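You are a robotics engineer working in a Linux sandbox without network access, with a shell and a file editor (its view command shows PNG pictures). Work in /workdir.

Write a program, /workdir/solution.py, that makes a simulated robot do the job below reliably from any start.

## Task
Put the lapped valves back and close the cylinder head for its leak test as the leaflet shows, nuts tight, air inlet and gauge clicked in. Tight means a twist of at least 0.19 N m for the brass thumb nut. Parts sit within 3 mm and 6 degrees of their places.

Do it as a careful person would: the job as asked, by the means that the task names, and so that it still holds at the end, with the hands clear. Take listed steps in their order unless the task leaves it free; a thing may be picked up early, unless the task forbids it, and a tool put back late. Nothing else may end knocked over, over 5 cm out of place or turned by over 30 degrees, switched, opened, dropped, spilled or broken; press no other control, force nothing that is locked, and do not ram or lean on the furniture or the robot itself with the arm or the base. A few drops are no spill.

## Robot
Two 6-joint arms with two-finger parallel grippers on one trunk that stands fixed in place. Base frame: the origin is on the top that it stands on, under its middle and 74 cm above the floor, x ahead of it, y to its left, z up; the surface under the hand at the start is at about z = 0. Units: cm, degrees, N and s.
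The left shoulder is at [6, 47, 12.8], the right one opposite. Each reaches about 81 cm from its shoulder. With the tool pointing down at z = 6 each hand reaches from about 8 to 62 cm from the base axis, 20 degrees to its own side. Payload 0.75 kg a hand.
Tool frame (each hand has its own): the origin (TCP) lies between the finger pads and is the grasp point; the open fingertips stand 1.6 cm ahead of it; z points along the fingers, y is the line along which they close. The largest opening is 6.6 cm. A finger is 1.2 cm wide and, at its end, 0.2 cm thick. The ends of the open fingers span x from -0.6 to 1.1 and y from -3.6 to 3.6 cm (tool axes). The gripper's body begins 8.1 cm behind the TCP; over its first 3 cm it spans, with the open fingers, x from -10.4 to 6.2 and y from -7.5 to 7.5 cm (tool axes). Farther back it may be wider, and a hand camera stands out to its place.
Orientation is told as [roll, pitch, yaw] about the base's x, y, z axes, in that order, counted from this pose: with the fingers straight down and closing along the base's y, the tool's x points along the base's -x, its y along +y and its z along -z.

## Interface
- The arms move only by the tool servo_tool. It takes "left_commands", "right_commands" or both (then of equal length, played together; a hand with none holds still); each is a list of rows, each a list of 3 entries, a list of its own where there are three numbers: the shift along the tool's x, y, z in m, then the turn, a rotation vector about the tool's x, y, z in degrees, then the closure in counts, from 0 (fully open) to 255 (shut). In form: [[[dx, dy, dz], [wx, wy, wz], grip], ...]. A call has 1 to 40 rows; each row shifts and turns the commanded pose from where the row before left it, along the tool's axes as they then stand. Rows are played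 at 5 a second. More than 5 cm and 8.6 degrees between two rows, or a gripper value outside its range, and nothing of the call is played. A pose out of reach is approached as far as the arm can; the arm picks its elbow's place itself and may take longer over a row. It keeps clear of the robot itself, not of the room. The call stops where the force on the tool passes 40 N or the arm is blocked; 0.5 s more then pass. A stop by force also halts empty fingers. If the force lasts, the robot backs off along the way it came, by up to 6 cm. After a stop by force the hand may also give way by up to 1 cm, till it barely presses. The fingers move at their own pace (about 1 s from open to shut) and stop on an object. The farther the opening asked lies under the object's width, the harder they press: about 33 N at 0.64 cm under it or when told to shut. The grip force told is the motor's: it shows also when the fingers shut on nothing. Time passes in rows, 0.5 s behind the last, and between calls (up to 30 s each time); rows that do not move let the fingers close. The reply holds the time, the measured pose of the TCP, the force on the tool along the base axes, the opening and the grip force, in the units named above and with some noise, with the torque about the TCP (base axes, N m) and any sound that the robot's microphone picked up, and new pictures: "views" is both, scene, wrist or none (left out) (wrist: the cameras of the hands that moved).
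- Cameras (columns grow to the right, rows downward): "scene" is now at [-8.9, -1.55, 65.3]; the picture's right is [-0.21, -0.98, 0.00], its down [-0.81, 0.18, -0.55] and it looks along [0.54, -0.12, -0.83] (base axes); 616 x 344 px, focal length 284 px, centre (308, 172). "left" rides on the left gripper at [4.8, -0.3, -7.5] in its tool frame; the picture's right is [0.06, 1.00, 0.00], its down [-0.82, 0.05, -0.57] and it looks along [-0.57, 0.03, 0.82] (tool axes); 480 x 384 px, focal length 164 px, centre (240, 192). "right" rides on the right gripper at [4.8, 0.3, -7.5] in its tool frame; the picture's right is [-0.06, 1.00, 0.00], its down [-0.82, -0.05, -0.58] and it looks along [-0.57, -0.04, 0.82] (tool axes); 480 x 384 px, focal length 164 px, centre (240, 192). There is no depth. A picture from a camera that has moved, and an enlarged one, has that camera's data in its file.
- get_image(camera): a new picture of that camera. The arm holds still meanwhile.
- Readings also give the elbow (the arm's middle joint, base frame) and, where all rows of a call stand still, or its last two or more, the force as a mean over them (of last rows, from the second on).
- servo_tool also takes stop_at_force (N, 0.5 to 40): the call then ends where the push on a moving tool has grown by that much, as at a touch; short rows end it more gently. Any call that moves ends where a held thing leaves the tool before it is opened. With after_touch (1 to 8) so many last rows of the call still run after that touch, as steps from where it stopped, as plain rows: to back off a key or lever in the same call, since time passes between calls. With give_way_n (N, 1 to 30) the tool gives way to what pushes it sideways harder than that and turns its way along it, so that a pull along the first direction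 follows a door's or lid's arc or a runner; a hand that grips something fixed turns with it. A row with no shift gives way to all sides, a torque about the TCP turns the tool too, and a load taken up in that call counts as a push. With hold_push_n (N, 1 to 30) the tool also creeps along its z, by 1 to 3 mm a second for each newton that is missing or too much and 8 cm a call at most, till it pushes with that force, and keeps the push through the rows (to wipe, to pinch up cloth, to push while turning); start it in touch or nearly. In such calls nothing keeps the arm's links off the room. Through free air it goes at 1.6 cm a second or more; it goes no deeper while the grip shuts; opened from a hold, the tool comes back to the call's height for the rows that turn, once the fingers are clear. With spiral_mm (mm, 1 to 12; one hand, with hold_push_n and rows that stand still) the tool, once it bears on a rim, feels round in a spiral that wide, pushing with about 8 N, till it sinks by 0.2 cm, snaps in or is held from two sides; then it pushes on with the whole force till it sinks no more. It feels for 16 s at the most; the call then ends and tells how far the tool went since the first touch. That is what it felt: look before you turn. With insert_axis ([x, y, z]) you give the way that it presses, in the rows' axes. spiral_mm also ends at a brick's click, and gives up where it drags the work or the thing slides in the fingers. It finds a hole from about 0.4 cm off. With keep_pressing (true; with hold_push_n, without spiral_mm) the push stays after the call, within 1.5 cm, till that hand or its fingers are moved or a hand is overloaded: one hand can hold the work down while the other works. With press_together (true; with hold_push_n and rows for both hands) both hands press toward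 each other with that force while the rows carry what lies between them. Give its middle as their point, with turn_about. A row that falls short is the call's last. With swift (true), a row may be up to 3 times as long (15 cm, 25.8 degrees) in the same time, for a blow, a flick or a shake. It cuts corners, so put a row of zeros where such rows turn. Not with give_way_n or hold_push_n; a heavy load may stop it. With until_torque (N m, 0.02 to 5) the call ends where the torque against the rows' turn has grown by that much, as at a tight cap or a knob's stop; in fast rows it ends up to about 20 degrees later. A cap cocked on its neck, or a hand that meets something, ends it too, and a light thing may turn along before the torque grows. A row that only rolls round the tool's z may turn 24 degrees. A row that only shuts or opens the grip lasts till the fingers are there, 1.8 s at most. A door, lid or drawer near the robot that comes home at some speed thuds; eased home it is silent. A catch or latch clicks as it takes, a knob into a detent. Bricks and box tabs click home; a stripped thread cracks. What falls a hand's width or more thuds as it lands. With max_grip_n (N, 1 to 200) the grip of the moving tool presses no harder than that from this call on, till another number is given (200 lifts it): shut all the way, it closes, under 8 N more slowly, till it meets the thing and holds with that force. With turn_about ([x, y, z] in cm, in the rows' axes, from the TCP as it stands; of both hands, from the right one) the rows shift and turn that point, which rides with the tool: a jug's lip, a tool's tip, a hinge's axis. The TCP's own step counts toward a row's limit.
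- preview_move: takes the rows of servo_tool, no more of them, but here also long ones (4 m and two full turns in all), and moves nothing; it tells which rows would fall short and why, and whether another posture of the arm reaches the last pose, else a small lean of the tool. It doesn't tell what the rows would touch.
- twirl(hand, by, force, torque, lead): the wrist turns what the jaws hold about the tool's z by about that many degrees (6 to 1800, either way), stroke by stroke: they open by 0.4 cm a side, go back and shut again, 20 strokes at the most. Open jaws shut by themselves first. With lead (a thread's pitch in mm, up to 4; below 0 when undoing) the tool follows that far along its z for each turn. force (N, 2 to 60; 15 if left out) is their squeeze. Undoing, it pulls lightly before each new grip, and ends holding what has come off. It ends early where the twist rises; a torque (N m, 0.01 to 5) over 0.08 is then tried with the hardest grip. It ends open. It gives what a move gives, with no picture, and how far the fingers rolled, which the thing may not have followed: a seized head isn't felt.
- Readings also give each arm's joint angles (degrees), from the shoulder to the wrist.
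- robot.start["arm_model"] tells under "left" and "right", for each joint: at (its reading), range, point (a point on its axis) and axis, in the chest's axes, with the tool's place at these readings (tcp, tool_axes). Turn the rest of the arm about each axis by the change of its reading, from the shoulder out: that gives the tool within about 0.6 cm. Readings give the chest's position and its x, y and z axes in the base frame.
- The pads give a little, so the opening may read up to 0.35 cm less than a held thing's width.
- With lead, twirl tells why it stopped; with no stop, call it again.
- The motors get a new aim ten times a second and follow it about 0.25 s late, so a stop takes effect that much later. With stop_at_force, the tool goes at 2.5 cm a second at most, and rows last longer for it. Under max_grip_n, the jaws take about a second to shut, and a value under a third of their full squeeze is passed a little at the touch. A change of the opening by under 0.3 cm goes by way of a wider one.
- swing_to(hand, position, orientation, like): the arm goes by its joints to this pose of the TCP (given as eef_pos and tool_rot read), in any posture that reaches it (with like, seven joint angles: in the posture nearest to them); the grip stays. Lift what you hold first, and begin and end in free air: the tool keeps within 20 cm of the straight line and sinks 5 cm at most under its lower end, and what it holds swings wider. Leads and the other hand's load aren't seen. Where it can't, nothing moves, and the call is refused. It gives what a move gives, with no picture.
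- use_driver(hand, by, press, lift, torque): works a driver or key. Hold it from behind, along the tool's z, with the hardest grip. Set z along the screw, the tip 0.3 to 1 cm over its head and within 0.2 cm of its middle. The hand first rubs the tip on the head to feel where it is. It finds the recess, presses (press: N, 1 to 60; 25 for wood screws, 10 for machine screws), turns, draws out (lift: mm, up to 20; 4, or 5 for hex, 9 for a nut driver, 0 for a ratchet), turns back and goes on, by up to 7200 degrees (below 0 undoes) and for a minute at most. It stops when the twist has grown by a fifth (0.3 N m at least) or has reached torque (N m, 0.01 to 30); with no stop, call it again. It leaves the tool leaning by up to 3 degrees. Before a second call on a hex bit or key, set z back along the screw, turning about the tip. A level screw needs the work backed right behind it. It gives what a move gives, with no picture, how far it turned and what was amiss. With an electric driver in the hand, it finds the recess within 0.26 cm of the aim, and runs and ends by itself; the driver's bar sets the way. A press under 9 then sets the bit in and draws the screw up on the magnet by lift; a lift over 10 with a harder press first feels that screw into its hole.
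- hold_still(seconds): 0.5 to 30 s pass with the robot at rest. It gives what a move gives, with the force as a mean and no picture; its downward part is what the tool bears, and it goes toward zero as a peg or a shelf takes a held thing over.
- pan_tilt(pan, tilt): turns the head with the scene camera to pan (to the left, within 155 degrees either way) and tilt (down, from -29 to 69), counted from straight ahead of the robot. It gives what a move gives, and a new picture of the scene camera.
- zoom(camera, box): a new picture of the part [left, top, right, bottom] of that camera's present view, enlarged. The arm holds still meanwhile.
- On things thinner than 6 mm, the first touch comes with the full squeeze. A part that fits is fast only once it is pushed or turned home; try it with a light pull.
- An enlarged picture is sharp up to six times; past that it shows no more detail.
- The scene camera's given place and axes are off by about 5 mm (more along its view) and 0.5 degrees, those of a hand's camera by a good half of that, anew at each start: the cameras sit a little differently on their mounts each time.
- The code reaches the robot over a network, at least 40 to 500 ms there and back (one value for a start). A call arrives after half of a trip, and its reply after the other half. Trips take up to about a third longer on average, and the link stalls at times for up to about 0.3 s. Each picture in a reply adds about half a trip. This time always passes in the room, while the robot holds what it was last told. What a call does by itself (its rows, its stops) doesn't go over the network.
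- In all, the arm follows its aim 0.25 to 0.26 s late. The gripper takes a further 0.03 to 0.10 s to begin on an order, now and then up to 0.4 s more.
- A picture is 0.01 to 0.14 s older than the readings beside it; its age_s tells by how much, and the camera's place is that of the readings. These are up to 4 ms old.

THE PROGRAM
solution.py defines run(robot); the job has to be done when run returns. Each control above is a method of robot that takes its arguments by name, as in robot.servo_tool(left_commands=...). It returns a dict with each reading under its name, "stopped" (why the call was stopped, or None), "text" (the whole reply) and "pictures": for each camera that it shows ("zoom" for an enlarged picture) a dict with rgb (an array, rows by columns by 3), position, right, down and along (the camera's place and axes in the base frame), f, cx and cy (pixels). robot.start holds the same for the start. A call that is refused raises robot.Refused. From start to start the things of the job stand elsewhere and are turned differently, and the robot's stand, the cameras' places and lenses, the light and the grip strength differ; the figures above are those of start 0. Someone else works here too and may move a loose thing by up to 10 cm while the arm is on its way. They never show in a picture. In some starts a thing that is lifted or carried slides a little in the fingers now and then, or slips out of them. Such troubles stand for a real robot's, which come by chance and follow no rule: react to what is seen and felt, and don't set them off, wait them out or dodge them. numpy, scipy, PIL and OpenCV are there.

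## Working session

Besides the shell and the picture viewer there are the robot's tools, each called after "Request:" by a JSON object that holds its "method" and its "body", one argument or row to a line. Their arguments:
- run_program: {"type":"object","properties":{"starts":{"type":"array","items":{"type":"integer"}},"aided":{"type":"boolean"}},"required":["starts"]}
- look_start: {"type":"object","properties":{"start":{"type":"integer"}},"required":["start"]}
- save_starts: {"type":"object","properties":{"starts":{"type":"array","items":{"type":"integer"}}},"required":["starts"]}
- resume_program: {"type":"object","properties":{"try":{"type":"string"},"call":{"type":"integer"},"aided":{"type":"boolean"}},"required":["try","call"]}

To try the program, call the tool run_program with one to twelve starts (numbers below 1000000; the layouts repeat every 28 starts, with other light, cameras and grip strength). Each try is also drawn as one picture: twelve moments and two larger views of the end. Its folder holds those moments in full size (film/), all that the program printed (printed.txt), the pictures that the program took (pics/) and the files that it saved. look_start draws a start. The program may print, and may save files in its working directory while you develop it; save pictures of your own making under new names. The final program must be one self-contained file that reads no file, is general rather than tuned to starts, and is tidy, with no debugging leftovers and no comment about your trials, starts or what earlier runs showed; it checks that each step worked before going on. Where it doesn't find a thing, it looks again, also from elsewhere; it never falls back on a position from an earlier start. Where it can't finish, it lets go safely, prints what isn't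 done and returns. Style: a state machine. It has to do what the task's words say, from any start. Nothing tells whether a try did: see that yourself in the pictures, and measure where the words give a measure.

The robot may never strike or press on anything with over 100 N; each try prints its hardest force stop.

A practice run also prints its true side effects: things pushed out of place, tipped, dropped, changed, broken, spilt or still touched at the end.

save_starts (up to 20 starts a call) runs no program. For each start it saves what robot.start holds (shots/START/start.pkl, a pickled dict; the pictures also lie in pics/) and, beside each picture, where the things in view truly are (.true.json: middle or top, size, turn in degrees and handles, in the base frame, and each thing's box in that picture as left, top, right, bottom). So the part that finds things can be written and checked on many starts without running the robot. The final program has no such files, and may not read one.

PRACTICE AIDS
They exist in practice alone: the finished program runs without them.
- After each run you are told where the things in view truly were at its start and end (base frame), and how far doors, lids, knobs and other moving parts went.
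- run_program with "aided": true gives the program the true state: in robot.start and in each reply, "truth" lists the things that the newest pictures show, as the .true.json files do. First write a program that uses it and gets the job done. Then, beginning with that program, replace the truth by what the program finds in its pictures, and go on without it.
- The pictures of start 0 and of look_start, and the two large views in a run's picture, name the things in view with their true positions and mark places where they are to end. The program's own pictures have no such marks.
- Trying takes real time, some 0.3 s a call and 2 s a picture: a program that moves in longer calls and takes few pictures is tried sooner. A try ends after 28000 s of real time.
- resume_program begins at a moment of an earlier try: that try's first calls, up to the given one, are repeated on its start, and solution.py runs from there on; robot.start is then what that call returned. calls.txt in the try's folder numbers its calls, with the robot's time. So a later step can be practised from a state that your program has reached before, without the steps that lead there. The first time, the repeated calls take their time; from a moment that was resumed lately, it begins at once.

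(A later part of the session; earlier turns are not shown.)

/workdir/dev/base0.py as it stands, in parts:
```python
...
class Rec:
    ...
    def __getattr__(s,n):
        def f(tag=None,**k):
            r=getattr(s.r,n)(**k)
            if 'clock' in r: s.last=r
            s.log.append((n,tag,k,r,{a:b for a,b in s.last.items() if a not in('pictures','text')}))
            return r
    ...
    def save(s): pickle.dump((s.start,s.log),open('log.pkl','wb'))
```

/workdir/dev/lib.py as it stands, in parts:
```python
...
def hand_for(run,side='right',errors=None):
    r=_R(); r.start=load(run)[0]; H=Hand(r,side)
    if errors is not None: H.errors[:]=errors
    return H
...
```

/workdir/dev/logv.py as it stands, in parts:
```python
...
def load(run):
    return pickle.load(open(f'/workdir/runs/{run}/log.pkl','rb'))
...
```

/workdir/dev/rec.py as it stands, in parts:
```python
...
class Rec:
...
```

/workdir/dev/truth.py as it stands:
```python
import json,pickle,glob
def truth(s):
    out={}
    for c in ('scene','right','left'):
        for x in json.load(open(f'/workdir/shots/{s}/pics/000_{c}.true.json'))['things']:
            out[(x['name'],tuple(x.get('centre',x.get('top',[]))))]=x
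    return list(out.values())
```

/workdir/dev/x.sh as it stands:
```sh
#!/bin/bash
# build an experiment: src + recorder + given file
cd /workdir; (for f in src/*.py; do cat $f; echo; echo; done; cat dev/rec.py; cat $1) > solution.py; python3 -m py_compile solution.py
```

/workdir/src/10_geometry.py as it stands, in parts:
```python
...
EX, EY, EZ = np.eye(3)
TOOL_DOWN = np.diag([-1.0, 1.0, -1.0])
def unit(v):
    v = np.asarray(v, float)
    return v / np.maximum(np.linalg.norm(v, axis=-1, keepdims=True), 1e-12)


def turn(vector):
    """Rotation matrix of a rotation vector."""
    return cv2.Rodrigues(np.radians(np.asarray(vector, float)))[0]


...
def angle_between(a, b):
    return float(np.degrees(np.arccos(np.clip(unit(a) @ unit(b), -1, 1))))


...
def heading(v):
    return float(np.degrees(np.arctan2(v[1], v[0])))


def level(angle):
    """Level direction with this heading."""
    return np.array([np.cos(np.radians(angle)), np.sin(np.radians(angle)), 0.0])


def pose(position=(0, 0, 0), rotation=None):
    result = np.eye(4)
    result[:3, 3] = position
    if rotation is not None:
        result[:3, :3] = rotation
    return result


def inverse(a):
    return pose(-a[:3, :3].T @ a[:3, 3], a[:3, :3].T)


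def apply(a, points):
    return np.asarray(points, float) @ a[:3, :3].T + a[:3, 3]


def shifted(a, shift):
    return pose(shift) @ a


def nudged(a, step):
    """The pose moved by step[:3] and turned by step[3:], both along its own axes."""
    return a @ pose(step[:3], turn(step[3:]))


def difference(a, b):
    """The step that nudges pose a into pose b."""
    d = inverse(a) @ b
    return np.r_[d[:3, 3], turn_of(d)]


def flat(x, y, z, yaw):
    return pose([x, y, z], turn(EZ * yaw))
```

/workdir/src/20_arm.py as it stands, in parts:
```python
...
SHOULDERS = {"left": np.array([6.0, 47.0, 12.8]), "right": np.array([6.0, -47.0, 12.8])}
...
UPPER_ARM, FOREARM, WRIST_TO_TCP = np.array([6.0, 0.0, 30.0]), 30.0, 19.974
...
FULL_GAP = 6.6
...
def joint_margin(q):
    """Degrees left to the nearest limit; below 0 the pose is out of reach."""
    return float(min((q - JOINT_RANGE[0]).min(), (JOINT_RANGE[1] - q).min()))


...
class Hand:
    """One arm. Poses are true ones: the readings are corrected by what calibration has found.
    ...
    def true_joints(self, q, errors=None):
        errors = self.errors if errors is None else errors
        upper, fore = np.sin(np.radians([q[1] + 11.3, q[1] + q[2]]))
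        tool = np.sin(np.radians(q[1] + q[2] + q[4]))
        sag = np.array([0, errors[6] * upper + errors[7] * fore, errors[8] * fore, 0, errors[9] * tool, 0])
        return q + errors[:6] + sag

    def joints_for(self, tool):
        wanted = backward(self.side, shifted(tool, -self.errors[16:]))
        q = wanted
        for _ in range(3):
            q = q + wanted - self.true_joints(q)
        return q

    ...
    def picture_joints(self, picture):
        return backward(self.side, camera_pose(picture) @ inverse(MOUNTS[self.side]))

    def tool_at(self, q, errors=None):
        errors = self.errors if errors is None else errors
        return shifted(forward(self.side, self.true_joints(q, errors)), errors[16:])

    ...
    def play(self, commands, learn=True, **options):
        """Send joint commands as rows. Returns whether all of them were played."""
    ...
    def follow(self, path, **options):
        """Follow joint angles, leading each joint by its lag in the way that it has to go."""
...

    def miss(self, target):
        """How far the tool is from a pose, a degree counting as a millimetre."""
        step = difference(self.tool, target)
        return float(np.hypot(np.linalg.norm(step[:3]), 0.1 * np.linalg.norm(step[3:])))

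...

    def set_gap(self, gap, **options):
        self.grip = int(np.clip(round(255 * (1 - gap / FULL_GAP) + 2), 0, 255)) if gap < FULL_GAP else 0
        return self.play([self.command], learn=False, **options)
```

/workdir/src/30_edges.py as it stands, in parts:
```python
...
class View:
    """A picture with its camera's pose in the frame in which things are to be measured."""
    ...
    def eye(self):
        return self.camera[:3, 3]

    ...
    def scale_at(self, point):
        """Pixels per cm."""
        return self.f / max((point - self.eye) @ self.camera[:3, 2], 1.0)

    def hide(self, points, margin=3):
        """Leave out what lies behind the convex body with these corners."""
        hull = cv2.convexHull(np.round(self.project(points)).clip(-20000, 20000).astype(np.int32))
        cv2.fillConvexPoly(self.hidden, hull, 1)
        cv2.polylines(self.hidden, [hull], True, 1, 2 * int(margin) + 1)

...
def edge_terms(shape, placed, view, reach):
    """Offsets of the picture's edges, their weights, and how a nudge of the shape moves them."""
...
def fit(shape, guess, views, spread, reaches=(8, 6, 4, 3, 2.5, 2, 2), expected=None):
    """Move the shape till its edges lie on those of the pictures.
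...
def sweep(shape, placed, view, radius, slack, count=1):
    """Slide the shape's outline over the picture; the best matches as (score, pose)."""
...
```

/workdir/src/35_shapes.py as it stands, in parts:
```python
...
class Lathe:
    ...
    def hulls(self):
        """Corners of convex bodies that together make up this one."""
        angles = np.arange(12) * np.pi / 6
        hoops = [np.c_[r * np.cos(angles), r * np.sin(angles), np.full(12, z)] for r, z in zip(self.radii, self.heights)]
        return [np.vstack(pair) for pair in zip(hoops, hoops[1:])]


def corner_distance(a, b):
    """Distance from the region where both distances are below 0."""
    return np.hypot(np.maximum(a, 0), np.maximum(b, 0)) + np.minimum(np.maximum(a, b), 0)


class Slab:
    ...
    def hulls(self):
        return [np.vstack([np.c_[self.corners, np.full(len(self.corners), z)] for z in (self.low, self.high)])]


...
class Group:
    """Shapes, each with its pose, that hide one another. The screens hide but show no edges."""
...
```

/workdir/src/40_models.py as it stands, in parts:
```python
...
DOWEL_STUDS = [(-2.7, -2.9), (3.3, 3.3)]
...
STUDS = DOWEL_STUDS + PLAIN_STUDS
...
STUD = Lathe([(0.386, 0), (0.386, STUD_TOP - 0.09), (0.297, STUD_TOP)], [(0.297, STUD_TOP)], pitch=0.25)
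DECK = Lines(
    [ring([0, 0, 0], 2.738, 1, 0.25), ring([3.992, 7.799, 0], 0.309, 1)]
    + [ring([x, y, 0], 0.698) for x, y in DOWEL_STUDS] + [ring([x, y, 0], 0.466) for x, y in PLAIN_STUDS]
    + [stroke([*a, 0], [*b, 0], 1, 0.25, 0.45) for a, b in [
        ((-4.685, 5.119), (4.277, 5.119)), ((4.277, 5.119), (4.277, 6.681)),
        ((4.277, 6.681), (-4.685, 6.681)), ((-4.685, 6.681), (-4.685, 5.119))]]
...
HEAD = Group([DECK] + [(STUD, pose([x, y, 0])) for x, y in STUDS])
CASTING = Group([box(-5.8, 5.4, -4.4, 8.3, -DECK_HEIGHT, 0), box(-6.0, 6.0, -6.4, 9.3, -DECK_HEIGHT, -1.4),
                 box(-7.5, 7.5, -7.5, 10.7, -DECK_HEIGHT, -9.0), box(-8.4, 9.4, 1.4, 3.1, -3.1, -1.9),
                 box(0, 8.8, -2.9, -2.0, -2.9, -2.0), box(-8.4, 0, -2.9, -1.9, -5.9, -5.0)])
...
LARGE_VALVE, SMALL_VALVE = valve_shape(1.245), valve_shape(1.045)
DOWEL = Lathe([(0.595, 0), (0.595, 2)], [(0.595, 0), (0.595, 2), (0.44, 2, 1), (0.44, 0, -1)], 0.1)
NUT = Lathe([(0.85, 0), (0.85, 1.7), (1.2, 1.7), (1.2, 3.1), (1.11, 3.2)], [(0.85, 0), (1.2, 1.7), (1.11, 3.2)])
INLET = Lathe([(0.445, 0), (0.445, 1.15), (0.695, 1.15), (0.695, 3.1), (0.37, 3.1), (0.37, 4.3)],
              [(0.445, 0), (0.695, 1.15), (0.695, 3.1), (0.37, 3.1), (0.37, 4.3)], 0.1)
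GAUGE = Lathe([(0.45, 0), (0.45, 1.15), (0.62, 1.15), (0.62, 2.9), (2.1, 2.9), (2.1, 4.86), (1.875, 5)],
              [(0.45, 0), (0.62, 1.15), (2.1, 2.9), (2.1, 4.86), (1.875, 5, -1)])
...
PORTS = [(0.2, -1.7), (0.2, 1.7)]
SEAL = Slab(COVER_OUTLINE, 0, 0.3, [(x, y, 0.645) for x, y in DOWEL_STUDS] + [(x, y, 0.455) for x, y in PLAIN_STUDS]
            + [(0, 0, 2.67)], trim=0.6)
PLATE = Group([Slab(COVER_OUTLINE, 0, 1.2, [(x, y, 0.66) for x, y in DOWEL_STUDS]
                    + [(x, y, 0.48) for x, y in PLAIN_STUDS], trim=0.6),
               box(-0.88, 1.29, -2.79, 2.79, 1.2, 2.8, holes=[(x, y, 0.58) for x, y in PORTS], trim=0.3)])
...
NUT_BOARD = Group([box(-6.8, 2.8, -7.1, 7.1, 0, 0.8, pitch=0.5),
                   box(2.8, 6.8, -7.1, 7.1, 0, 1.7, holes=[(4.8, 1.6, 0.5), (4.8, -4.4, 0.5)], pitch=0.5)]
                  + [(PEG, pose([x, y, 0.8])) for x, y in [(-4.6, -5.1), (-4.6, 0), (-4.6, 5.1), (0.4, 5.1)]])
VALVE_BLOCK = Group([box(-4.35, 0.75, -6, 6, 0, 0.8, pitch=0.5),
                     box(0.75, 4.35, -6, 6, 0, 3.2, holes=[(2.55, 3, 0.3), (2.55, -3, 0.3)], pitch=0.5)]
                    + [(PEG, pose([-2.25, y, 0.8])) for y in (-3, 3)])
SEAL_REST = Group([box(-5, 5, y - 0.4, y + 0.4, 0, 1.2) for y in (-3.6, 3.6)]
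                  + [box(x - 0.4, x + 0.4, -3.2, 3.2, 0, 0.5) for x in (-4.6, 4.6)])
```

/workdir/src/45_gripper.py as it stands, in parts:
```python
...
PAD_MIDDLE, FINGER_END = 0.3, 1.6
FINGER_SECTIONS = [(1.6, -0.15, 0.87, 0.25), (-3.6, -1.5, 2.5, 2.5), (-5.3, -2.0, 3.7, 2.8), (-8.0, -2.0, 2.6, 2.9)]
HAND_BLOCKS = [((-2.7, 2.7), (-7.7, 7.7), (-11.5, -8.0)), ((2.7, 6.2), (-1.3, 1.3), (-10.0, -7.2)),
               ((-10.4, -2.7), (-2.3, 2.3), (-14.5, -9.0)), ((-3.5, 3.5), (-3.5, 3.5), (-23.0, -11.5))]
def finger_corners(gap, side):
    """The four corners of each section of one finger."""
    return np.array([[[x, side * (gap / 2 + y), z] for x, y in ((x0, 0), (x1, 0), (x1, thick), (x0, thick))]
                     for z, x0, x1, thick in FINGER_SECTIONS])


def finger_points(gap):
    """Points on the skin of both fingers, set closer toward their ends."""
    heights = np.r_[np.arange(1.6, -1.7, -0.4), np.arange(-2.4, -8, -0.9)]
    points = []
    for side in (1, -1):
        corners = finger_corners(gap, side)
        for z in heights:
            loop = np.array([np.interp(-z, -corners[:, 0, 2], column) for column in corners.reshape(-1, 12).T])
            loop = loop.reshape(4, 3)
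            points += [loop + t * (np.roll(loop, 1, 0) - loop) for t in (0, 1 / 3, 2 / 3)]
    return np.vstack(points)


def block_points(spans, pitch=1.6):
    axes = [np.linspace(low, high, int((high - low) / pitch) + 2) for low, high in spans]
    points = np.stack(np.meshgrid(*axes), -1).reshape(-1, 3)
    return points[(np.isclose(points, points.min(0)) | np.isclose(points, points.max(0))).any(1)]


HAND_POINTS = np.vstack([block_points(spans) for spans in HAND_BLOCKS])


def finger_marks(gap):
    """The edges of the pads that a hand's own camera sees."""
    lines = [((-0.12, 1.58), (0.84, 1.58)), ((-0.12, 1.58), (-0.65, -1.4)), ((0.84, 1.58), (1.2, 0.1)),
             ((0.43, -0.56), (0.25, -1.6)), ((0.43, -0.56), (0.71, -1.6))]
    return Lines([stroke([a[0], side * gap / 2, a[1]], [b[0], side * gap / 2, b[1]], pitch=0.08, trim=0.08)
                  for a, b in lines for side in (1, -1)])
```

```bash
cd /workdir
cd dev && python3 -c "
from lib import *
import collections
L=collections.defaultdict(list)
for s in range(28):
    for x in truth(s):
        if 'leaflet' in x['name']: L[x['name']].append((s,x['centre'][:2],x['yaw']))
for k,v in L.items(): print(k,' '.join('%d:%.0f,%.0f,%.0f'%(s,c[0],c[1],y) for s,c,y in v))
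names=collections.defaultdict(list)
for s in range(28):
    for x in truth(s):
        c=x.get('centre',x.get('top')); names[x['name']].append([c[0],c[1],x.get('foot_top_z',[0,0])[1],max(x.get('size',[0,0])[:2])])
for k,v in names.items():
    v=np.array(v); print('%-26s n=%d x %.0f..%.0f y %.0f..%.0f top %.1f size %.0f'%(k,len(v),v[:,0].min(),v[:,0].max(),v[:,1].min(),v[:,1].max(),v[:,2].max(),v[0,3]))
st=[pickle.load(open(f'/workdir/shots/{s}/start.pkl','rb')) for s in range(28)]
print(np.array([x['left_eef_pos']+x['right_eef_pos'] for x in st]).round().astype(int).tolist())
"
```

```text
tail lamp leaflet 4:64,36,-90 6:64,46,-90 16:64,36,-90
large lapped valve         n=28 x 6..49 y -17..21 top 3.8 size 2
small lapped valve         n=27 x 7..49 y -25..17 top 3.1 size 2
hollow dowel               n=48 x 10..52 y -30..22 top 2.8 size 1
red rubber seal            n=28 x 29..46 y -12..15 top 1.5 size 11
blue test plate            n=28 x 41..47 y -59..-3 top 2.8 size 11
brass thumb nut            n=111 x 4..52 y -51..4 top 4.0 size 2
yellow air inlet           n=28 x 6..53 y -48..-1 top 5.1 size 1
pressure gauge             n=28 x 6..50 y -41..2 top 5.5 size 4
long reflector             n=14 x 36..36 y 29..39 top 2.0 size 8
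nut board                  n=18 x 23..28 y -55..-30 top 1.7 size 14
orange indicator bulb      n=12 x 30..30 y 22..27 top 4.7 size 2
black lamp surround        n=14 x 46..46 y 26..46 top 1.4 size 26
clear stop bulb            n=11 x 25..25 y 22..27 top 5.1 size 2
white roller               n=13 x 29..32 y -59..-44 top 2.6 size 2
worn brown roller          n=10 x 38..41 y -56..-49 top 2.6 size 2
new blue roller            n=3 x 23..23 y -54..-44 top 2.6 size 2
valve block                n=12 x 21..26 y -14..12 top 3.2 size 12
seal rest                  n=10 x 37..42 y -11..14 top 1.2 size 10
piston box                 n=1 x 28..28 y 76..76 top 5.0 size 6
tail lamp leaflet          n=3 x 64..64 y 36..46 top 26.5 size 42
push rivet                 n=1 x 36..36 y 22..22 top 2.9 size 2
[[30, 47, 33, 25, -34, 35], [30, 47, 33, 28, -31, 35], [40, 47, 26, 33, -43, 27], [30, 47, 32, 27, -32, 34], [40, 47, 29, 33, -35, 30], [28, 5, 27, 27, -22, 33], [40, 47, 29, 35, -34, 29], [28, 7, 27, 31, -17, 30], [28, 5, 27, 34, -25, 27], [40, 47, 26, 35, -49, 27], [30, 47, 33, 29, -30, 34], [29, 3, 27, 39, -33, 27], [29, 4, 27, 32, -27, 27], [26, 12, 30, 31, -17, 27], [28, 5, 27, 40, -39, 27], [40, 47, 29, 28, -40, 29], [40, 47, 26, 31, -33, 27], [30, 47, 31, 33, -48, 32], [29, 4, 27, 33, -25, 27], [30, 47, 33, 29, -30, 36], [30, 47, 31, 30, -19, 32], [28, 7, 27, 27, -23, 34], [40, 47, 26, 40, -43, 27], [40, 47, 26, 38, -41, 27], [40, 47, 26, 41, -40, 27], [40, 47, 30, 37, -40, 31], [33, 11, 27, 31, -17, 29], [29, 3, 27, 34, -25, 27]]
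```

```bash
cd /workdir && python3 - <<'E'
s=open('src/45_gripper.py').read()
s=s.replace("(-3.6, -1.5, 2.5, 2.5)","(-3.6, -1.4, 2.35, 2.35)")
s=s.replace('''def finger_points(gap):
    """Points on the skin of both fingers, set closer toward their ends."""
    heights = np.r_[np.arange(1.6, -1.7, -0.4), np.arange(-2.4, -8, -0.9)]
    points = []
    for side in (1, -1):
        corners = finger_corners(gap, side)
        for z in heights:
            loop = np.array([np.interp(-z, -corners[:, 0, 2], column) for column in corners.reshape(-1, 12).T])
            loop = loop.reshape(4, 3)
            points += [loop + t * (np.roll(loop, 1, 0) - loop) for t in (0, 1 / 3, 2 / 3)]
    return np.vstack(points)
''','''def finger_skin():
    """Points on the skin of one shut finger, set closer toward its end."""
    corners, points = finger_corners(0, 1), []
    for z in np.r_[np.arange(1.6, -1.7, -0.4), np.arange(-2.3, -8, -0.8)]:
        loop = np.array([np.interp(-z, -corners[:, 0, 2], column) for column in corners.reshape(-1, 12).T])
        loop = loop.reshape(4, 3)
        points += [loop + t * (np.roll(loop, 1, 0) - loop) for t in (0, 1 / 3, 2 / 3)]
    return np.vstack(points)
''')
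s=s.replace('''HAND_POINTS = np.vstack([block_points(spans) for spans in HAND_BLOCKS])
''','''FINGER_SKIN = finger_skin()
HAND_POINTS = np.vstack([block_points(spans) for spans in HAND_BLOCKS])


def finger_points(gap):
    finger = FINGER_SKIN + EY * gap / 2
    return np.vstack([finger, finger * [1, -1, 1]])
''')
open('src/45_gripper.py','w').write(s)
s=open('src/20_arm.py').read()
a=s.index("    def miss(self, target):"); b=s.index("    def set_gap")
s=s[:a]+'''    def slopes(self, point):
        """How far a point of the tool goes for a degree of each joint."""
        here = apply(self.tool, point)
        return np.array([apply(self.tool_at(self.q + 0.1 * step), point) - here for step in np.eye(6)]).T / 0.1

    def inch(self, change, **options):
        """Turn some joints a little; the others are left to stick where they are."""
        way = np.sign(change)
        fresh = self.q + change + self.lag[:, 0] + 0.85 * way * self.lag[:, 1]
        onward = self.command + change
        command = np.where(way == 0, self.command, np.where(way == self.way, onward, fresh))
        self.way = np.where(way == 0, self.way, way)
        return self.play([command], **options)

    def trim(self, point, goal, within, axes=(0, 1), tries=10):
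        """Bring a point of the tool to a goal along these base axes, with one joint for each.

        The joints move in jerks of about a millimetre, so it may take several tries.
        """
        axes = list(axes)
        for _ in range(tries):
            error = (goal - apply(self.tool, point))[axes]
            if np.linalg.norm(error) <= within:
                break
            slopes = self.slopes(point)[axes]
            choices = [[0, 4], [0, 2], [0, 1]] if len(axes) == 2 else [[0, 1, 4], [0, 1, 2]]
            joints = next((c for c in choices if np.linalg.svd(slopes[:, c])[1][-1] > 0.17), choices[-1])
            change = np.zeros(6)
            change[joints] = np.linalg.lstsq(slopes[:, joints], error, rcond=0.05)[0]
            change *= np.abs(change) * np.linalg.norm(slopes, axis=0) > 0.55 * within
            if not self.inch(change):
                break
        return float(np.linalg.norm((goal - apply(self.tool, point))[axes]))

'''+s[b:]
s=s.replace('''    def joints_for(self, tool):''','''    def links(self, q):
        """Points along the upper arm and the forearm."""
        q = self.true_joints(q)
        upper = turn(EZ * q[0]) @ turn(EY * q[1])
        shoulder = SHOULDERS[self.side] + self.errors[16:]
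        elbow = shoulder + upper @ UPPER_ARM
        wrist = elbow + upper @ turn(EY * q[2])[:, 2] * FOREARM
        return np.vstack([np.linspace(shoulder, elbow, 9)[3:], np.linspace(elbow, wrist, 12)])

    def joints_for(self, tool):''')
open('src/20_arm.py','w').write(s)
E
cat > src/50_kinds.py <<'E'
# --------------------------------------------------------------------------------------------
# Kinds of things and the ways to hold them
# --------------------------------------------------------------------------------------------


class Hold:
    """A grip: the tool's pose in the thing's frame, the width between the pads, and a cost."""

    def __init__(self, centre, across, lean, depth, width, cost):
        """The pads meet centre, depth cm from their ends; the tool leans from the thing's axis."""
        rotation = turn(EZ * (across - 90)) @ TOOL_DOWN @ turn(EY * lean)
        self.tool = pose(centre - rotation @ [PAD_MIDDLE, 0, FINGER_END - depth], rotation)
        self.centre, self.width, self.cost = centre, width, cost
        self.style = (tuple(centre), lean, depth)


class Kind:
    """A sort of thing.

    grips: (centre, heading of the line between the pads or None for any, width, cost).
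    depths: how far the fingers may reach past a grip's centre, the best first.
    """

    def __init__(self, name, shape, grips=(), depths=(), best_lean=0):
        self.name, self.shape, self.grips, self.depths, self.best_lean = name, shape, grips, depths, best_lean
        self.round = isinstance(shape, Lathe)
        self.corners = np.vstack(shape.hulls())
        self.middle = (self.corners.min(0) + self.corners.max(0)) / 2
        self.radius = float(np.linalg.norm(self.corners - self.middle, axis=1).max())

    def holds(self, placed):
        """The holds that come from above on a thing that lies like this."""
        up = placed[2, :3]
        level_line = heading(np.cross(EZ, up)) if abs(up[2]) < 0.97 else 0.0
        for centre, across, width, cost in self.grips:
            lines = level_line + np.arange(0, 360, 15) if across is None else (across, across + 180)
            for line in (a for a in lines if abs(level(a) @ up) < 0.55):
                for lean in np.arange(-172.5, 181, 7.5):
                    axis = turn(EZ * (line - 90)) @ TOOL_DOWN @ turn(EY * lean)[:, 2]
                    tilt = angle_between(axis, -up)
                    for rank, depth in enumerate(self.depths if tilt < 57 else ()):
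                        extra = 0.4 * rank + (tilt / 50) ** 2 + 3 * (level(line) @ up) ** 2
                        yield Hold(np.array(centre, float), line, lean, depth, width, cost + extra)


def axis_grips(*grips):
    return [((0, 0, height), None, width, cost) for height, width, cost in grips]


LARGE = Kind("large valve", LARGE_VALVE, axis_grips((6.7, 2.49, 0)), (0.8, 0.55), 57)
SMALL = Kind("small valve", SMALL_VALVE, axis_grips((6.7, 2.09, 0)), (0.7, 0.5), 57)
DOWELS = Kind("dowel", DOWEL, axis_grips((1.55, 1.2, 0), (1.0, 1.2, 1)), (0.45, 0.3))
SEALS = Kind("seal", SEAL, [((0.2, 4.63, 0.15), 90, 3.93, 0), ((3.63, 0.4, 0.15), 0, 1.95, 0.5),
                            ((-3.38, 0.4, 0.15), 0, 1.45, 0.8), ((0, -3.43, 0.15), 90, 1.55, 1.5)], (0.45, 0.1))
PLATES = Kind("plate", PLATE, [((0.2, 0.6, 2.2), 0, 2.17, 0)], (0.65, 0.3))
NUTS = Kind("thumb nut", NUT, axis_grips((2.6, 2.4, 0), (0.9, 1.7, 1.5)), (0.55, 0.3))
INLETS = Kind("air inlet", INLET, axis_grips((2.4, 1.39, 0)), (0.7, 0.45))
GAUGES = Kind("gauge", GAUGE, axis_grips((4.0, 4.2, 0)), (0.8, 0.4))
NUT_BOARDS, VALVE_BLOCKS = Kind("nut board", NUT_BOARD), Kind("valve block", VALVE_BLOCK)
SEAL_RESTS, CASTINGS = Kind("seal rest", SEAL_REST), Kind("cylinder head", CASTING)
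STUDS_KIND = Kind("stud", STUD)


class Thing:
    def __init__(self, kind, placed):
        self.kind, self.pose = kind, placed

    @property
    def middle(self):
        return apply(self.pose, self.kind.middle)
E
cat > src/55_bench.py <<'E'
# --------------------------------------------------------------------------------------------
# The bench: what stands where, and ways for the arms between it
# --------------------------------------------------------------------------------------------

MAST_RADIUS = 5.0
LEAFLET_FOOT, LEAFLET_SLOPE, LEAFLET_TOP = 54.6, 0.3, 27.5
UNSEEN_HEIGHT = 6.5


class Bench:
    def __init__(self):
        self.head = None
        self.loose = []
        self.fitted = []

    def fixed(self):
        """The head with all that is on it; fitted things have their poses in the head's frame."""
        return ([Thing(CASTINGS, self.head)] + [Thing(STUDS_KIND, self.head @ pose([x, y, 0])) for x, y in STUDS]
                + [Thing(thing.kind, self.head @ thing.pose) for thing in self.fitted])

    def obstacles(self, without=None):
        return self.fixed() + [thing for thing in self.loose if thing is not without]

    def assembly(self):
        return Group([HEAD] + [(thing.kind.shape, thing.pose) for thing in self.fitted if thing.pose[2, 3] > -3])


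def clearance(points, pads, obstacles, floor=0.0, enough=2.5):
    """Least distance from padded points to the bench top, the mast, the leaflets and the obstacles."""
    x, y, z = points.T
    leaflet = corner_distance((LEAFLET_FOOT + LEAFLET_SLOPE * z - x) * 0.95, z - LEAFLET_TOP)
    least = min(enough, (np.minimum.reduce([z - floor, np.hypot(x, y) - MAST_RADIUS, leaflet]) - pads).min())
    for thing in obstacles:
        near = np.linalg.norm(points - thing.middle, axis=1) - pads < thing.kind.radius + least
        if near.any():
            least = min(least, (thing.kind.shape.distance(apply(inverse(thing.pose), points[near])) - pads[near]).min())
    return float(least)


def arm_clearance(hand, q, gap, obstacles, load=None, floor=0.0):
    """Clearance of the arm at these joint angles; load is a thing with its pose in the tool frame."""
    carried = np.zeros((0, 3)) if load is None else apply(load.pose, load.kind.corners)
    slim, links = np.vstack([finger_points(gap), carried]), hand.links(q)
    points = np.vstack([apply(hand.tool_at(q), np.vstack([slim, HAND_POINTS])), links])
    pads = np.r_[np.zeros(len(slim)), np.full(len(HAND_POINTS), 0.4), np.full(len(links), 3.5)]
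    return clearance(points, pads, obstacles, floor)


def raised(hand, q, height):
    """Joint angles on a way up: straight while that is in reach, then by the shoulder."""
    tool, way = hand.tool_at(q), [q]
    for lift in np.arange(2.0, height + 0.1, 2.0):
        upright = hand.joints_for(shifted(tool, EZ * lift))
        if joint_margin(upright) < 4 or np.abs(upright - way[-1]).max() > 12:
            out = np.linalg.norm((tool[:3, 3] - SHOULDERS[hand.side])[:2])
            upright = way[-1] - np.eye(6)[1] * np.degrees(2.0 / max(out, 20))
            tool = shifted(hand.tool_at(upright), -EZ * lift)
        way.append(upright)
    return way


def between(hand, a, b, pace=4.0):
    """Joint angles from a to b, the tool going by about pace cm from one to the next."""
    sweep_length = np.abs(b - a) @ [0.8, 0.8, 0.6, 0.35, 0.35, 0.0]
    count = int(max(sweep_length * 0.7 / pace, np.abs(b - a)[3:].sum() / 7.5)) + 1
    return list(np.linspace(a, b, count + 1)[1:])


def route(hand, goal, obstacles, load=None):
    """A way in joint angles that rises, crosses over everything and comes down."""
    gap = hand.gap if load is not None else FULL_GAP

    def climb(q):
        way = raised(hand, q, 24)
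        free = next((k for k, p in enumerate(way)
                     if arm_clearance(hand, p, gap, obstacles, load, UNSEEN_HEIGHT) > 1.2), len(way) - 1)
        return way, free

    (up, first), (down, last) = climb(hand.q), climb(goal)
    for more in (0, 1, 2, 4, 6, 9, 12):
        a, b = min(first + more, len(up) - 1), min(last + more, len(down) - 1)
        crossing = between(hand, up[a], down[b], 2.5)
        if all(arm_clearance(hand, q, gap, obstacles, load, UNSEEN_HEIGHT - 1) > 1.0 for q in crossing):
            return up[1:a + 1] + between(hand, up[a], down[b]) + down[:b][::-1]
    folded = [np.r_[q[0], -25, 85, 0, 100, q[5]] for q in (hand.q, goal)]
    stops = [up[first + 1 if first + 1 < len(up) else first]] + folded + [down[min(last + 3, len(down) - 1)]]
    crossing = [q for a, b in zip(stops, stops[1:]) for q in between(hand, a, b)]
    return up[1:first + 2] + crossing + down[:min(last + 3, len(down) - 1)][::-1]
E
cat > src/60_sight.py <<'E'
# --------------------------------------------------------------------------------------------
# Looking with the hands' cameras, and calibrating the arms by it
# --------------------------------------------------------------------------------------------


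def zoom_box(lens, camera, points, most=6.0):
    """The part of a camera's picture that takes in these points."""
    size = np.array(lens["rgb"].shape[1::-1], float)
    local = apply(inverse(camera), points)
    pixels = np.clip(lens["f"] * local[:, :2] / np.maximum(local[:, 2:], 0.5) + [lens["cx"], lens["cy"]], 0, size)
    span = size * np.clip((np.ptp(pixels, axis=0) / size).max(), 1 / most, 1)
    corner = np.clip((pixels.min(0) + pixels.max(0) - span) / 2, 0, size - span)
    return np.r_[corner, np.minimum(corner + span, size)].tolist()


def surround(points, margin):
    return np.vstack([points + margin * step for step in np.vstack([np.eye(3), -np.eye(3)])])


def snapshot(hand, points, most=5.0):
    """A picture of these points by the hand's camera, with the fingers left out."""
    box_ = zoom_box(hand.robot.start["pictures"][hand.side], hand.tool @ hand.mount(), points, most)
    picture = hand.robot.zoom(camera=hand.side, box=box_)["pictures"]["zoom"]
    hand.q = hand.picture_joints(picture)
    view = View(picture, hand.tool @ hand.mount())
    for side in (1, -1):
        corners = apply(hand.tool, finger_corners(max(hand.gap, 0), side)[:3])
        for pair in zip(corners, corners[1:]):
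            view.hide(np.vstack(pair), 0.04 * view.scale_at(hand.tool[:3, 3]) + 2)
    return view


def locate(shape, guesses, views, spread, radius, count=3):
    """The best fit of a shape within radius cm of one of the guesses, and the share of its edges found."""
    view, starts = views[-1], []
    for guess in guesses:
        pixels = radius * view.scale_at(guess[:3, 3])
        slack = int(np.clip(pixels / 14, 1, 4))
        starts += [(score, start, guess) for score, start in sweep(shape, guess, view, pixels + 2, slack, count)]
    best = guesses[0], 0.0
    for _, start, guess in sorted(starts, key=lambda entry: -entry[0])[:count + 1]:
        reaches = (2 * slack + 2, 1.5 * slack + 2, 3, 3, 2.5, 2)
        best = max(best, fit(shape, start, views, spread, reaches, guess), key=lambda result: result[1])
    return best


def certainty(shape, placed, view, floor):
    """Weights for the six directions of a nudge, by how well the view pins the shape down."""
    offsets, weights, slopes = edge_terms(shape, placed, view, 2)
    weights = weights / (1 + (offsets / 0.8) ** 2) ** 2
    doubt = 1.5 ** 2 * np.linalg.inv(slopes.T @ (weights[:, None] * slopes) + 0.01 * np.eye(6))
    return np.linalg.cholesky(np.linalg.inv(doubt + np.diag(np.repeat(floor, 3)) ** 2)).T


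class Calibration:
    """Finds a hand's errors from its camera's views of its own fingers and of the head."""

    SPREAD = np.r_[[1.5, 1.0, 1.0, 2, 2, 2.5], [0.4] * 4, [0.3] * 3, [0.3] * 3, [0.7] * 3]
    MIDDLE = np.array([0.0, 1.8, 0.5])

    def __init__(self, hand, bench):
        self.hand, self.bench = hand, bench
        self.of_fingers, self.of_head = [], []

    def viewpoints(self, count):
        """Joint angles, as unlike as may be, from which the camera sees the deck."""
        hand, obstacles = self.hand, self.bench.obstacles()
        target, found = apply(self.bench.head, self.MIDDLE), []
        outward = heading(target - SHOULDERS[hand.side])
        for distance in (17, 22, 28, 35):
            for lean, way, roll in itertools.product((0, 20, 40, 60), range(0, 360, 45), range(0, 360, 30)):
                rotation = turn(level(outward + way) * lean) @ turn(EZ * (outward + roll)) @ TOOL_DOWN
                sight = rotation @ unit([-0.3, 0, 1])
                q = hand.joints_for(pose(target - distance * sight - rotation @ hand.mount()[:3, 3], rotation))
                if (lean or not way) and sight[2] < -0.68 and joint_margin(q) > 8 and abs(q[3]) < 70 and abs(q[5]) < 125:
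                    found.append(q)
            if len(found) > 60:
                break
        weights, picked = np.array([2, 2, 2, 1.2, 1.5, 0.4]), []
        while found and len(picked) < count:
            apart = [min(np.linalg.norm((q - p) * weights) for p in picked) if picked else -np.abs(q[3:6:2]).sum()
                     for q in found]
            q = found.pop(int(np.argmax(apart)))
            if arm_clearance(hand, q, FULL_GAP, obstacles) > 2.4:
                picked.append(q)
        return picked[:1] + sorted(picked[1:], key=lambda q: q[5])

    def see_fingers(self):
        hand, marks = self.hand, finger_marks(self.hand.gap)
        view = snapshot(hand, surround(apply(hand.tool, marks.piece[0]), 0.9))
        view.hidden[3:-3, 3:-3] = 0
        tool, share = locate(marks, [hand.tool], [view], [0.3] * 3 + [0.4] * 3, 0.9)
        if share > 0.45:
            self.of_fingers.append((inverse(view.camera) @ tool, certainty(marks, tool, view, (0.03, 0.5))))
            self.solve()

    def see_head(self):
        hand, head, shape = self.hand, self.bench.head, self.bench.assembly()
        doubt = (3.5, 1.5, 0.8)[min(len(self.of_head), 2)]
        view = snapshot(hand, surround(apply(head, DECK.piece[0]), doubt))
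        guesses = [nudged(head, [0, 0, 0, 0, 0, yaw]) for yaw in ((0, -4, 4) if doubt > 3 else (0,))]
        seen, share = locate(shape, guesses, [view], [doubt] * 3 + [4] * 3, doubt)
        seen, share = fit(shape, seen, [view], [1] * 3 + [4] * 3, (6, 4, 3, 2, 2))
        if share > 0.45:
            self.of_head.append((hand.q, inverse(view.camera) @ seen, certainty(shape, seen, view, (0.025, 0.06))))
            self.solve()
        return share

    def misfit(self, errors):
        hand = self.hand
        mount = hand.mount(errors)
        terms = [weights @ difference(mount @ seen, pose()) for seen, weights in self.of_fingers]
        terms += [weights @ difference(hand.tool_at(q, errors) @ mount @ seen, self.bench.head)
                  for q, seen, weights in self.of_head]
        return np.concatenate([np.arcsinh(term / 4) * 4 for term in terms] + [errors / self.SPREAD])

    def solve(self):
        self.hand.errors = least_squares(self.misfit, self.hand.errors, max_nfev=12).x

    def run(self, count):
        for k, q in enumerate(self.viewpoints(count)):
            self.hand.follow(route(self.hand, q, self.bench.obstacles()))
            if k in (0, 2):
                self.see_fingers()
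            self.see_head()
        return len(self.of_head) >= 3
E
sed -i '1i import itertools\n' src/10_geometry.py
cat > dev/e4.py <<'E'
def run(robot):
    rb=Rec(robot); bench=Bench()
    try:
        hands={s:Hand(rb,s) for s in ('right','left')}
        bench.head=pose([28.19,-15.22,10.25])
        for s,n in (('right',7),('left',5)):
            t=time.time(); H=hands[s]; home=H.q.copy(); C=Calibration(H,bench)
            print(s,C.run(n),len(C.of_head),len(C.of_fingers),'t %.1f'%(time.time()-t),H.reply['clock']); print(H.errors); print(C.misfit(H.errors)[:-19].reshape(-1,6).round(1).tolist())
            H.follow(route(H,home,bench.obstacles()))
    finally: rb.save()
E
dev/x.sh dev/e4.py; cd dev; python3 -c "
from lib import *
b=Bench(); b.head=pose([28.19,-15.22,10.25])
for s in ('right','left'):
    H=hand_for('011_start0',s); t=time.time(); v=Calibration(H,b).viewpoints(7); print(np.array(v).round(),time.time()-t); t=time.time(); print(len(route(H,v[0],b.obstacles())),time.time()-t)
"
```

```text
[[  56.    8.   86.    0.   86.   -0.]
 [  57.   31.   55.    0.  114. -120.]
 [  94.   -2.  129.  -69.   67.  -75.]
 [  30.   -8.  119.   44.   62.  -15.]
 [  25.   28.   84.   49.  104.   84.]
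 [  57.   29.   57.    0.  113.  120.]
 [  57.  -24.  133.   -1.   30.  121.]] 0.06701469421386719
9 0.010292291641235352
[[ -70.   45.   29.   -0.   86.    0.]
 [ -41.   25.   73.  -61.   72. -106.]
 [ -52.   32.   44.  -35.   85. -105.]
 [ -75.    6.   87.    4.   48.  -97.]
 [ -53.   29.   61.  -37.   72.   -7.]
 [ -84.   37.   53.   36.   71.   40.]
 [ -70.   22.   79.    0.   39.  120.]] 0.15209126472473145
27 0.02192068099975586
```

Request:
{"method": "run_program", "body": {
  "starts": [0]
}}

```text
start 0: the program ran to its end; ended at 78 s after 31 calls; force stops 0; side effects: none; picture: runs/012_start0/film.png
truly, at the start (base frame, cm): large lapped valve middle [8.8, -13.3, 0.7], turned -26.0 degrees; small lapped valve middle [13.6, -4.0, 0.6], turned -72.0 degrees; hollow dowel middle [14.8, -15.7, 1.0], turned 46.0 degrees; hollow dowel middle [31.6, -24.6, 1.0], turned 115.0 degrees; red rubber seal middle [37.5, 8.8, 1.4], turned -70.0 degrees; blue test plate middle [44.9, -36.4, 1.4], turned 127.0 degrees; brass thumb nut middle [7.1, -30.8, 1.6], turned -78.0 degrees; brass thumb nut middle [13.3, -36.4, 1.6], turned 76.0 degrees; brass thumb nut middle [49.3, -14.9, 1.6], turned -113.0 degrees; brass thumb nut middle [39.7, -21.3, 1.6], turned -100.0 degrees; yellow air inlet middle [37.0, -26.7, 2.2], turned 5.0 degrees; pressure gauge middle [19.7, -21.6, 2.5], turned 121.0 degrees; long reflector middle [36.5, 39.4, 1.0], turned -90.0 degrees; nut board middle [27.3, -34.6, 0.9], turned -90.0 degrees; orange indicator bulb middle [30.5, 27.0, 2.9], turned -90.0 degrees; black lamp surround middle [46.5, 46.0, 0.7], turned -90.0 degrees
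truly, at the end (base frame, cm): large lapped valve middle [8.8, -13.3, 0.7], turned -26.0 degrees; small lapped valve middle [13.6, -4.0, 0.6], turned -72.0 degrees; hollow dowel middle [14.8, -15.7, 1.0], turned 46.0 degrees; red rubber seal middle [37.5, 8.8, 1.4], turned -70.0 degrees; blue test plate middle [44.9, -36.4, 1.4], turned 127.0 degrees; brass thumb nut middle [7.1, -30.8, 1.6], turned -78.0 degrees; brass thumb nut middle [13.3, -36.4, 1.6], turned 76.0 degrees; brass thumb nut middle [49.3, -14.9, 1.6], turned -113.0 degrees; brass thumb nut middle [39.7, -21.3, 1.6], turned -100.0 degrees; yellow air inlet middle [37.0, -26.7, 2.2], turned 5.0 degrees; pressure gauge middle [19.7, -21.6, 2.5], turned 121.0 degrees; long reflector middle [36.5, 39.4, 1.0], turned -90.0 degrees; nut board middle [27.3, -34.6, 0.9], turned -90.0 degrees; orange indicator bulb middle [30.5, 27.0, 2.9], turned -90.0 degrees; clear stop bulb middle [25.0, 27.0, 3.1], turned -90.0 degrees; black lamp surround middle [46.5, 46.0, 0.7], turned -90.0 degrees
right True 7 2 t 37.2 38.4
[-0.46  0.17 -0.83  1.61 -1.67 -3.49  0.03 -0.25  0.3  -0.08  0.08  0.18  0.17 -0.26  0.22  0.25 -0.79 -0.08 -0.11]
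[[0.4, -0.8, -0.2, -0.7, 0.6, 0.1], [0.4, -0.7, -0.6, -0.5, 0.3, 0.4], [0.8, 0.3, 0.5, 0.6, 0.5, 0.2], [-0.4, -1.3, 0.6, 0.9, 2.3, -0.5], [-0.1, 0.9, 0.2, 0.0, 2.7, 0.3], [-1.1, -0.5, -0.9, 0.6, 1.2, 0.4], [-0.1, 0.7, -1.8, 1.7, 0.7, -1.1], [0.2, -0.6, 0.7, 0.4, 1.7, -0.8], [0.7, 0.4, 0.4, 0.3, 1.2, 0.8]]
left True 5 2 t 28.7 71.5
[-0.41 -0.08  0.32  1.45  2.21 -2.17  0.02  0.13  0.11 -0.01  0.31  0.04 -0.33  0.08  0.14  0.02  0.89 -0.19  0.11]
[[-1.0, -0.3, -0.4, -0.0, 0.7, -0.0], [-0.9, -0.4, -0.8, -0.1, 0.7, -0.2], [-0.4, 1.2, 0.7, -0.1, 0.0, 0.3], [0.1, -0.9, -0.6, 0.8, -0.5, 0.3], [-0.1, -0.1, -0.1, 0.2, 0.1, -0.4], [1.2, 0.2, -0.8, -0.3, -0.0, -0.4], [-0.7, -0.5, 0.7, -0.2, 0.7, -0.5]]
```

```bash
cd /workdir && cat runs/012_start0/printed.txt | tail -20
```

```text
right True 7 2 t 37.2 38.4
[-0.46  0.17 -0.83  1.61 -1.67 -3.49  0.03 -0.25  0.3  -0.08  0.08  0.18  0.17 -0.26  0.22  0.25 -0.79 -0.08 -0.11]
[[0.4, -0.8, -0.2, -0.7, 0.6, 0.1], [0.4, -0.7, -0.6, -0.5, 0.3, 0.4], [0.8, 0.3, 0.5, 0.6, 0.5, 0.2], [-0.4, -1.3, 0.6, 0.9, 2.3, -0.5], [-0.1, 0.9, 0.2, 0.0, 2.7, 0.3], [-1.1, -0.5, -0.9, 0.6, 1.2, 0.4], [-0.1, 0.7, -1.8, 1.7, 0.7, -1.1], [0.2, -0.6, 0.7, 0.4, 1.7, -0.8], [0.7, 0.4, 0.4, 0.3, 1.2, 0.8]]
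left True 5 2 t 28.7 71.5
[-0.41 -0.08  0.32  1.45  2.21 -2.17  0.02  0.13  0.11 -0.01  0.31  0.04 -0.33  0.08  0.14  0.02  0.89 -0.19  0.11]
[[-1.0, -0.3, -0.4, -0.0, 0.7, -0.0], [-0.9, -0.4, -0.8, -0.1, 0.7, -0.2], [-0.4, 1.2, 0.7, -0.1, 0.0, 0.3], [0.1, -0.9, -0.6, 0.8, -0.5, 0.3], [-0.1, -0.1, -0.1, 0.2, 0.1, -0.4], [1.2, 0.2, -0.8, -0.3, -0.0, -0.4], [-0.7, -0.5, 0.7, -0.2, 0.7, -0.5]]
```

```bash
cd /workdir && ls -la --time-style=full-iso runs/012_start0 | awk '{print $7,$9}'; sed -i 's/\[0.3\] \* 3, \[0.3\] \* 3, \[0.7\] \* 3\]/[0.3] * 6, [1.0, 0.5, 0.5]]/' src/60_sight.py
cat > src/80_plan.py <<'E'
# --------------------------------------------------------------------------------------------
# Planning: which hand takes a thing, and how, so that it can also put it in its place
# --------------------------------------------------------------------------------------------


class Seat:
    """Where a part goes, in the head's frame.

    The other values are heights over that place: where the part is lined up, where it first
    meets what guides it, and how low it must be brought before it may be let go.
    """

    def __init__(self, name, kind, position, hover, entry, enough):
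        self.name, self.kind, self.pose = name, kind, pose(position)
        self.hover, self.entry, self.enough = hover, entry, enough


SEATS = ([Seat("large valve", LARGE, (1.35, 0.3, -7.8), 7.6, 4.2, 3.5),
          Seat("small valve", SMALL, (-1.25, 0.3, -7.8), 7.6, 4.2, 3.5)]
         + [Seat(f"dowel {k + 1}", DOWELS, (x, y, -1.0), 4.0, 3.6, 2.7) for k, (x, y) in enumerate(DOWEL_STUDS)]
         + [Seat("seal", SEALS, (0, 0, 0), 3.05, 2.6, 0.7), Seat("plate", PLATES, (0, 0, 0.3), 2.8, 2.3, 0.0)]
         + [Seat(f"thumb nut {k + 1}", NUTS, (x, y, 1.5), 1.5, 1.1, 0.6) for k, (x, y) in enumerate(STUDS)]
         + [Seat("air inlet", INLETS, (*PORTS[0], 1.95), 1.55, 1.15, 0.0),
            Seat("gauge", GAUGES, (*PORTS[1], 1.95), 1.55, 1.15, 0.0)])
LOOK_BACK, READY_BACK = 6.0, 1.5


def backed(tool, distance):
    return tool @ pose([0, 0, -distance])


def open_gap(width):
    return min(width + 1.4, FULL_GAP)


def passage_cost(hand, stops, obstacles):
    """What it costs to pass through these (tool pose, gap); None where that cannot be done."""
    joints = [hand.joints_for(tool) for tool, _ in stops]
    margin = min(joint_margin(q) for q in joints)
    if margin < 3 or np.abs(np.diff(joints, axis=0)).max(initial=0) > 45:
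        return None
    free = 2.5
    for q, (_, gap) in zip(joints, stops):
        free = min(free, arm_clearance(hand, q, gap, obstacles, floor=-0.1))
        if free < 0.12:
            return None
    wrist = (joints[0][3] / 110) ** 2 + (joints[0][5] / 220) ** 2
    return 4 * max(0.7 - free, 0) + 0.2 * max(1.5 - free, 0) + 0.08 * max(15 - margin, 0) + wrist


def take_cost(hand, thing, hold, obstacles):
    tool, gap = thing.pose @ hold.tool, open_gap(hold.width)
    if thing.kind.shape.distance(apply(hold.tool, finger_points(hold.width + 0.5))).min() < 0.08:
        return None
    stops = [(tool, gap), (backed(tool, 1.5), gap), (backed(tool, 3.5), gap), (backed(tool, LOOK_BACK), FULL_GAP),
             (shifted(tool, 2 * EZ), hold.width)]
    return passage_cost(hand, stops, obstacles)


def best_fitting(hand, seat, grip, width, bench):
    """The cheapest way to seat a part that has the tool at pose grip: (cost, spin, lowest height)."""
    obstacles, best = bench.obstacles(), None
    for spin in range(0, 360, 15) if seat.kind.round else (0,):
        tool = bench.head @ seat.pose @ flat(0, 0, 0, spin) @ grip

        def at(height, gap):
            return shifted(tool, EZ * height), gap

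        for lowest in np.linspace(0, seat.enough, int(seat.enough / 0.3) + 1 + (seat.enough > 0)):
            stops = [at(lowest, width + 0.7), at(seat.entry, width), at(seat.hover + 1.5, width),
                     (backed(at(lowest, 0)[0], 2), width + 0.7)]
            cost = passage_cost(hand, stops, obstacles)
            if cost is not None and (best is None or cost + 0.7 * lowest < best[0]):
                best = cost + 0.7 * lowest, spin, lowest
            if cost is not None and cost < 1.5 or best is not None and 0.7 * lowest > best[0]:
                break
    return best


def direct_plan(hands, thing, seat, bench):
    """The cheapest (cost, hand, hold) that takes the thing straight to its seat, or None."""
    obstacles, kind, best, fittings = bench.obstacles(thing), thing.kind, None, {}
    options = [(hold.cost + ((hold.style[1] - kind.best_lean) / 25) ** 2 + (hand.side == "left"), hand, hold)
               for hold in kind.holds(thing.pose) if abs(hold.style[1]) < 85 for hand in hands]
    for cost, hand, hold in sorted(options, key=lambda option: option[0]):
        if best is not None and cost + min(fitting[0] for fitting in fittings.values() if fitting) >= best[0]:
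            break
        key = hand.side, hold.style if kind.round else id(hold)
        taking = take_cost(hand, thing, hold, obstacles) if fittings.get(key, True) else None
        if taking is None:
            continue
        if key not in fittings:
            fittings[key] = best_fitting(hand, seat, hold.tool, hold.width, bench)
        if fittings[key] and (best is None or cost + taking + fittings[key][0] < best[0]):
            best = cost + taking + fittings[key][0], hand, hold
    return best
E
cat > dev/tt.py <<'E'
KINDS={'large lapped valve':LARGE,'small lapped valve':SMALL,'hollow dowel':DOWELS,'red rubber seal':SEALS,'blue test plate':PLATES,'brass thumb nut':NUTS,'yellow air inlet':INLETS,'pressure gauge':GAUGES,'nut board':NUT_BOARDS,'valve block':VALVE_BLOCKS,'seal rest':SEAL_RESTS}
def from_truth(x,axis=None):
    k=KINDS.get(x['name'])
    if k is None: return None
    c=np.array(x['centre']); R=turn(EZ*(x['yaw']+90))
    if k.round:
        R=np.eye(3)
        if x['tilt']>5: R=turn(EZ*(x['yaw']-90 if axis is None else axis))@turn(EY*x['tilt'])
    return Thing(k,pose(c-R@k.middle,R))
E
cd dev && cat > p1.py <<'E'
from lib import *
exec(open('tt.py').read())
b=Bench(); b.head=pose([28.19,-15.22,10.25]); hs=[hand_for('011_start0',s) for s in ('right','left')]
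b.loose=[t for t in map(from_truth,truth(0)) if t]
for t in b.loose: print(t.kind.name,t.pose[:3,3],heading(t.pose[:,2 if t.kind.round else 1]))
for seat in SEATS:
    t0=time.time(); th=next(t for t in b.loose if t.kind is seat.kind); p=direct_plan(hs,th,seat,b)
    if p: print(seat.name,'%.2f'%p[0],p[1].side,np.array(p[2].style[0]),p[2].style[1:],p[1].joints_for(th.pose@p[2].tool).round(),np.array(best_fitting(p[1],seat,p[2].tool,p[2].width,b)),'%.1fs'%(time.time()-t0))
    else: print(seat.name,None,'%.1fs'%(time.time()-t0))
    b.loose.remove(th); b.fitted.append(Thing(seat.kind,seat.pose))
E
python3 p1.py
```

```text
 
13:09:08.070937350 .
13:07:42.658934228 ..
00:00:00.000000000 calls.txt
13:08:58.672632093 extra.pkl
13:09:08.050937349 film
00:00:00.000000000 film.png
13:08:58.666937006 log.pkl
13:08:53.152371482 pics
13:08:53.402936814 printed.txt
13:07:42.665897994 solution.py
large valve [ 10.28 -10.27   0.23] -116.00000000000001
small valve [16.81 -2.96  0.19] -162.0
dowel [ 14.8 -15.7   0. ] 0.0
dowel [ 31.6 -24.6   0. ] 0.0
seal [37.68  7.59  1.25] 110.0
plate [ 44.38 -35.29   0.  ] -53.0
thumb nut [  7.1 -30.8   0. ] 0.0
thumb nut [ 13.3 -36.4   0. ] 0.0
thumb nut [ 49.3 -14.9   0. ] 0.0
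thumb nut [ 39.7 -21.3   0. ] 0.0
air inlet [ 37.   -26.7    0.05] 0.0
gauge [ 19.7 -21.6   0. ] 0.0
nut board [ 27.3  -34.6    0.05] 90.0
large valve 3.98 right [0.  0.  6.7] (np.float64(67.5), 0.55) [ 92.  -1. 137. -13.  32.  38.] [  2.63 120.     2.33] 5.4s
small valve 7.62 right [0.  0.  6.7] (np.float64(82.5), 0.7) [ 84.  23. 100.  -1.  57.  66.] [4.84 0.   2.92] 1.6s
dowel 1 1.35 right [0.   0.   1.55] (np.float64(-7.5), 0.45) [ 77.   4. 127.  -8.  44.  53.] [ 1.1  30.    0.54] 1.3s
dowel 2 2.02 right [0.   0.   1.55] (np.float64(15.0), 0.45) [ 33.   5. 128.  19.  41. 109.] [  1.22 150.     0.54] 2.5s
seal 3.04 right [-3.38  0.4   0.15] (np.float64(-15.0), 0.1) [ 58.  53.  44.  12.  74. -54.] [1.09 0.   0.7 ] 0.3s
plate 0.12 right [0.2 0.6 2.2] (np.float64(0.0), 0.65) [ 16.  18. 105.   0.  57.  69.] [0.02 0.   0.  ] 0.0s
thumb nut 1 0.03 right [0.  0.  2.6] (np.float64(0.0), 0.55) [ 86. -24. 153.   0.  51.  -4.] [  0.03 285.     0.  ] 0.5s
thumb nut 2 0.12 right [0.  0.  2.6] (np.float64(7.5), 0.55) [ 56. -25. 155.  -1.  58.  -3.] [  0.01 330.     0.  ] 0.9s
thumb nut 3 0.35 right [0.  0.  2.6] (np.float64(0.0), 0.55) [  37.   42.   62.    0.   76. -113.] [  0.09 210.     0.  ] 0.9s
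thumb nut 4 0.25 right [0.  0.  2.6] (np.float64(7.5), 0.55) [34. 23. 96.  7. 65. 60.] [ 0.05 30.    0.  ] 0.8s
air inlet 0.92 right [0.  0.  2.4] (np.float64(0.0), 0.7) [ 33.  13. 112.   0.  55.  63.] [ 0.82 45.    0.  ] 0.4s
gauge 1.18 right [0. 0. 4.] (np.float64(-15.0), 0.4) [ 65. -10. 139.  -9.  37.  26.] [ 0.16 30.    0.  ] 1.5s
```

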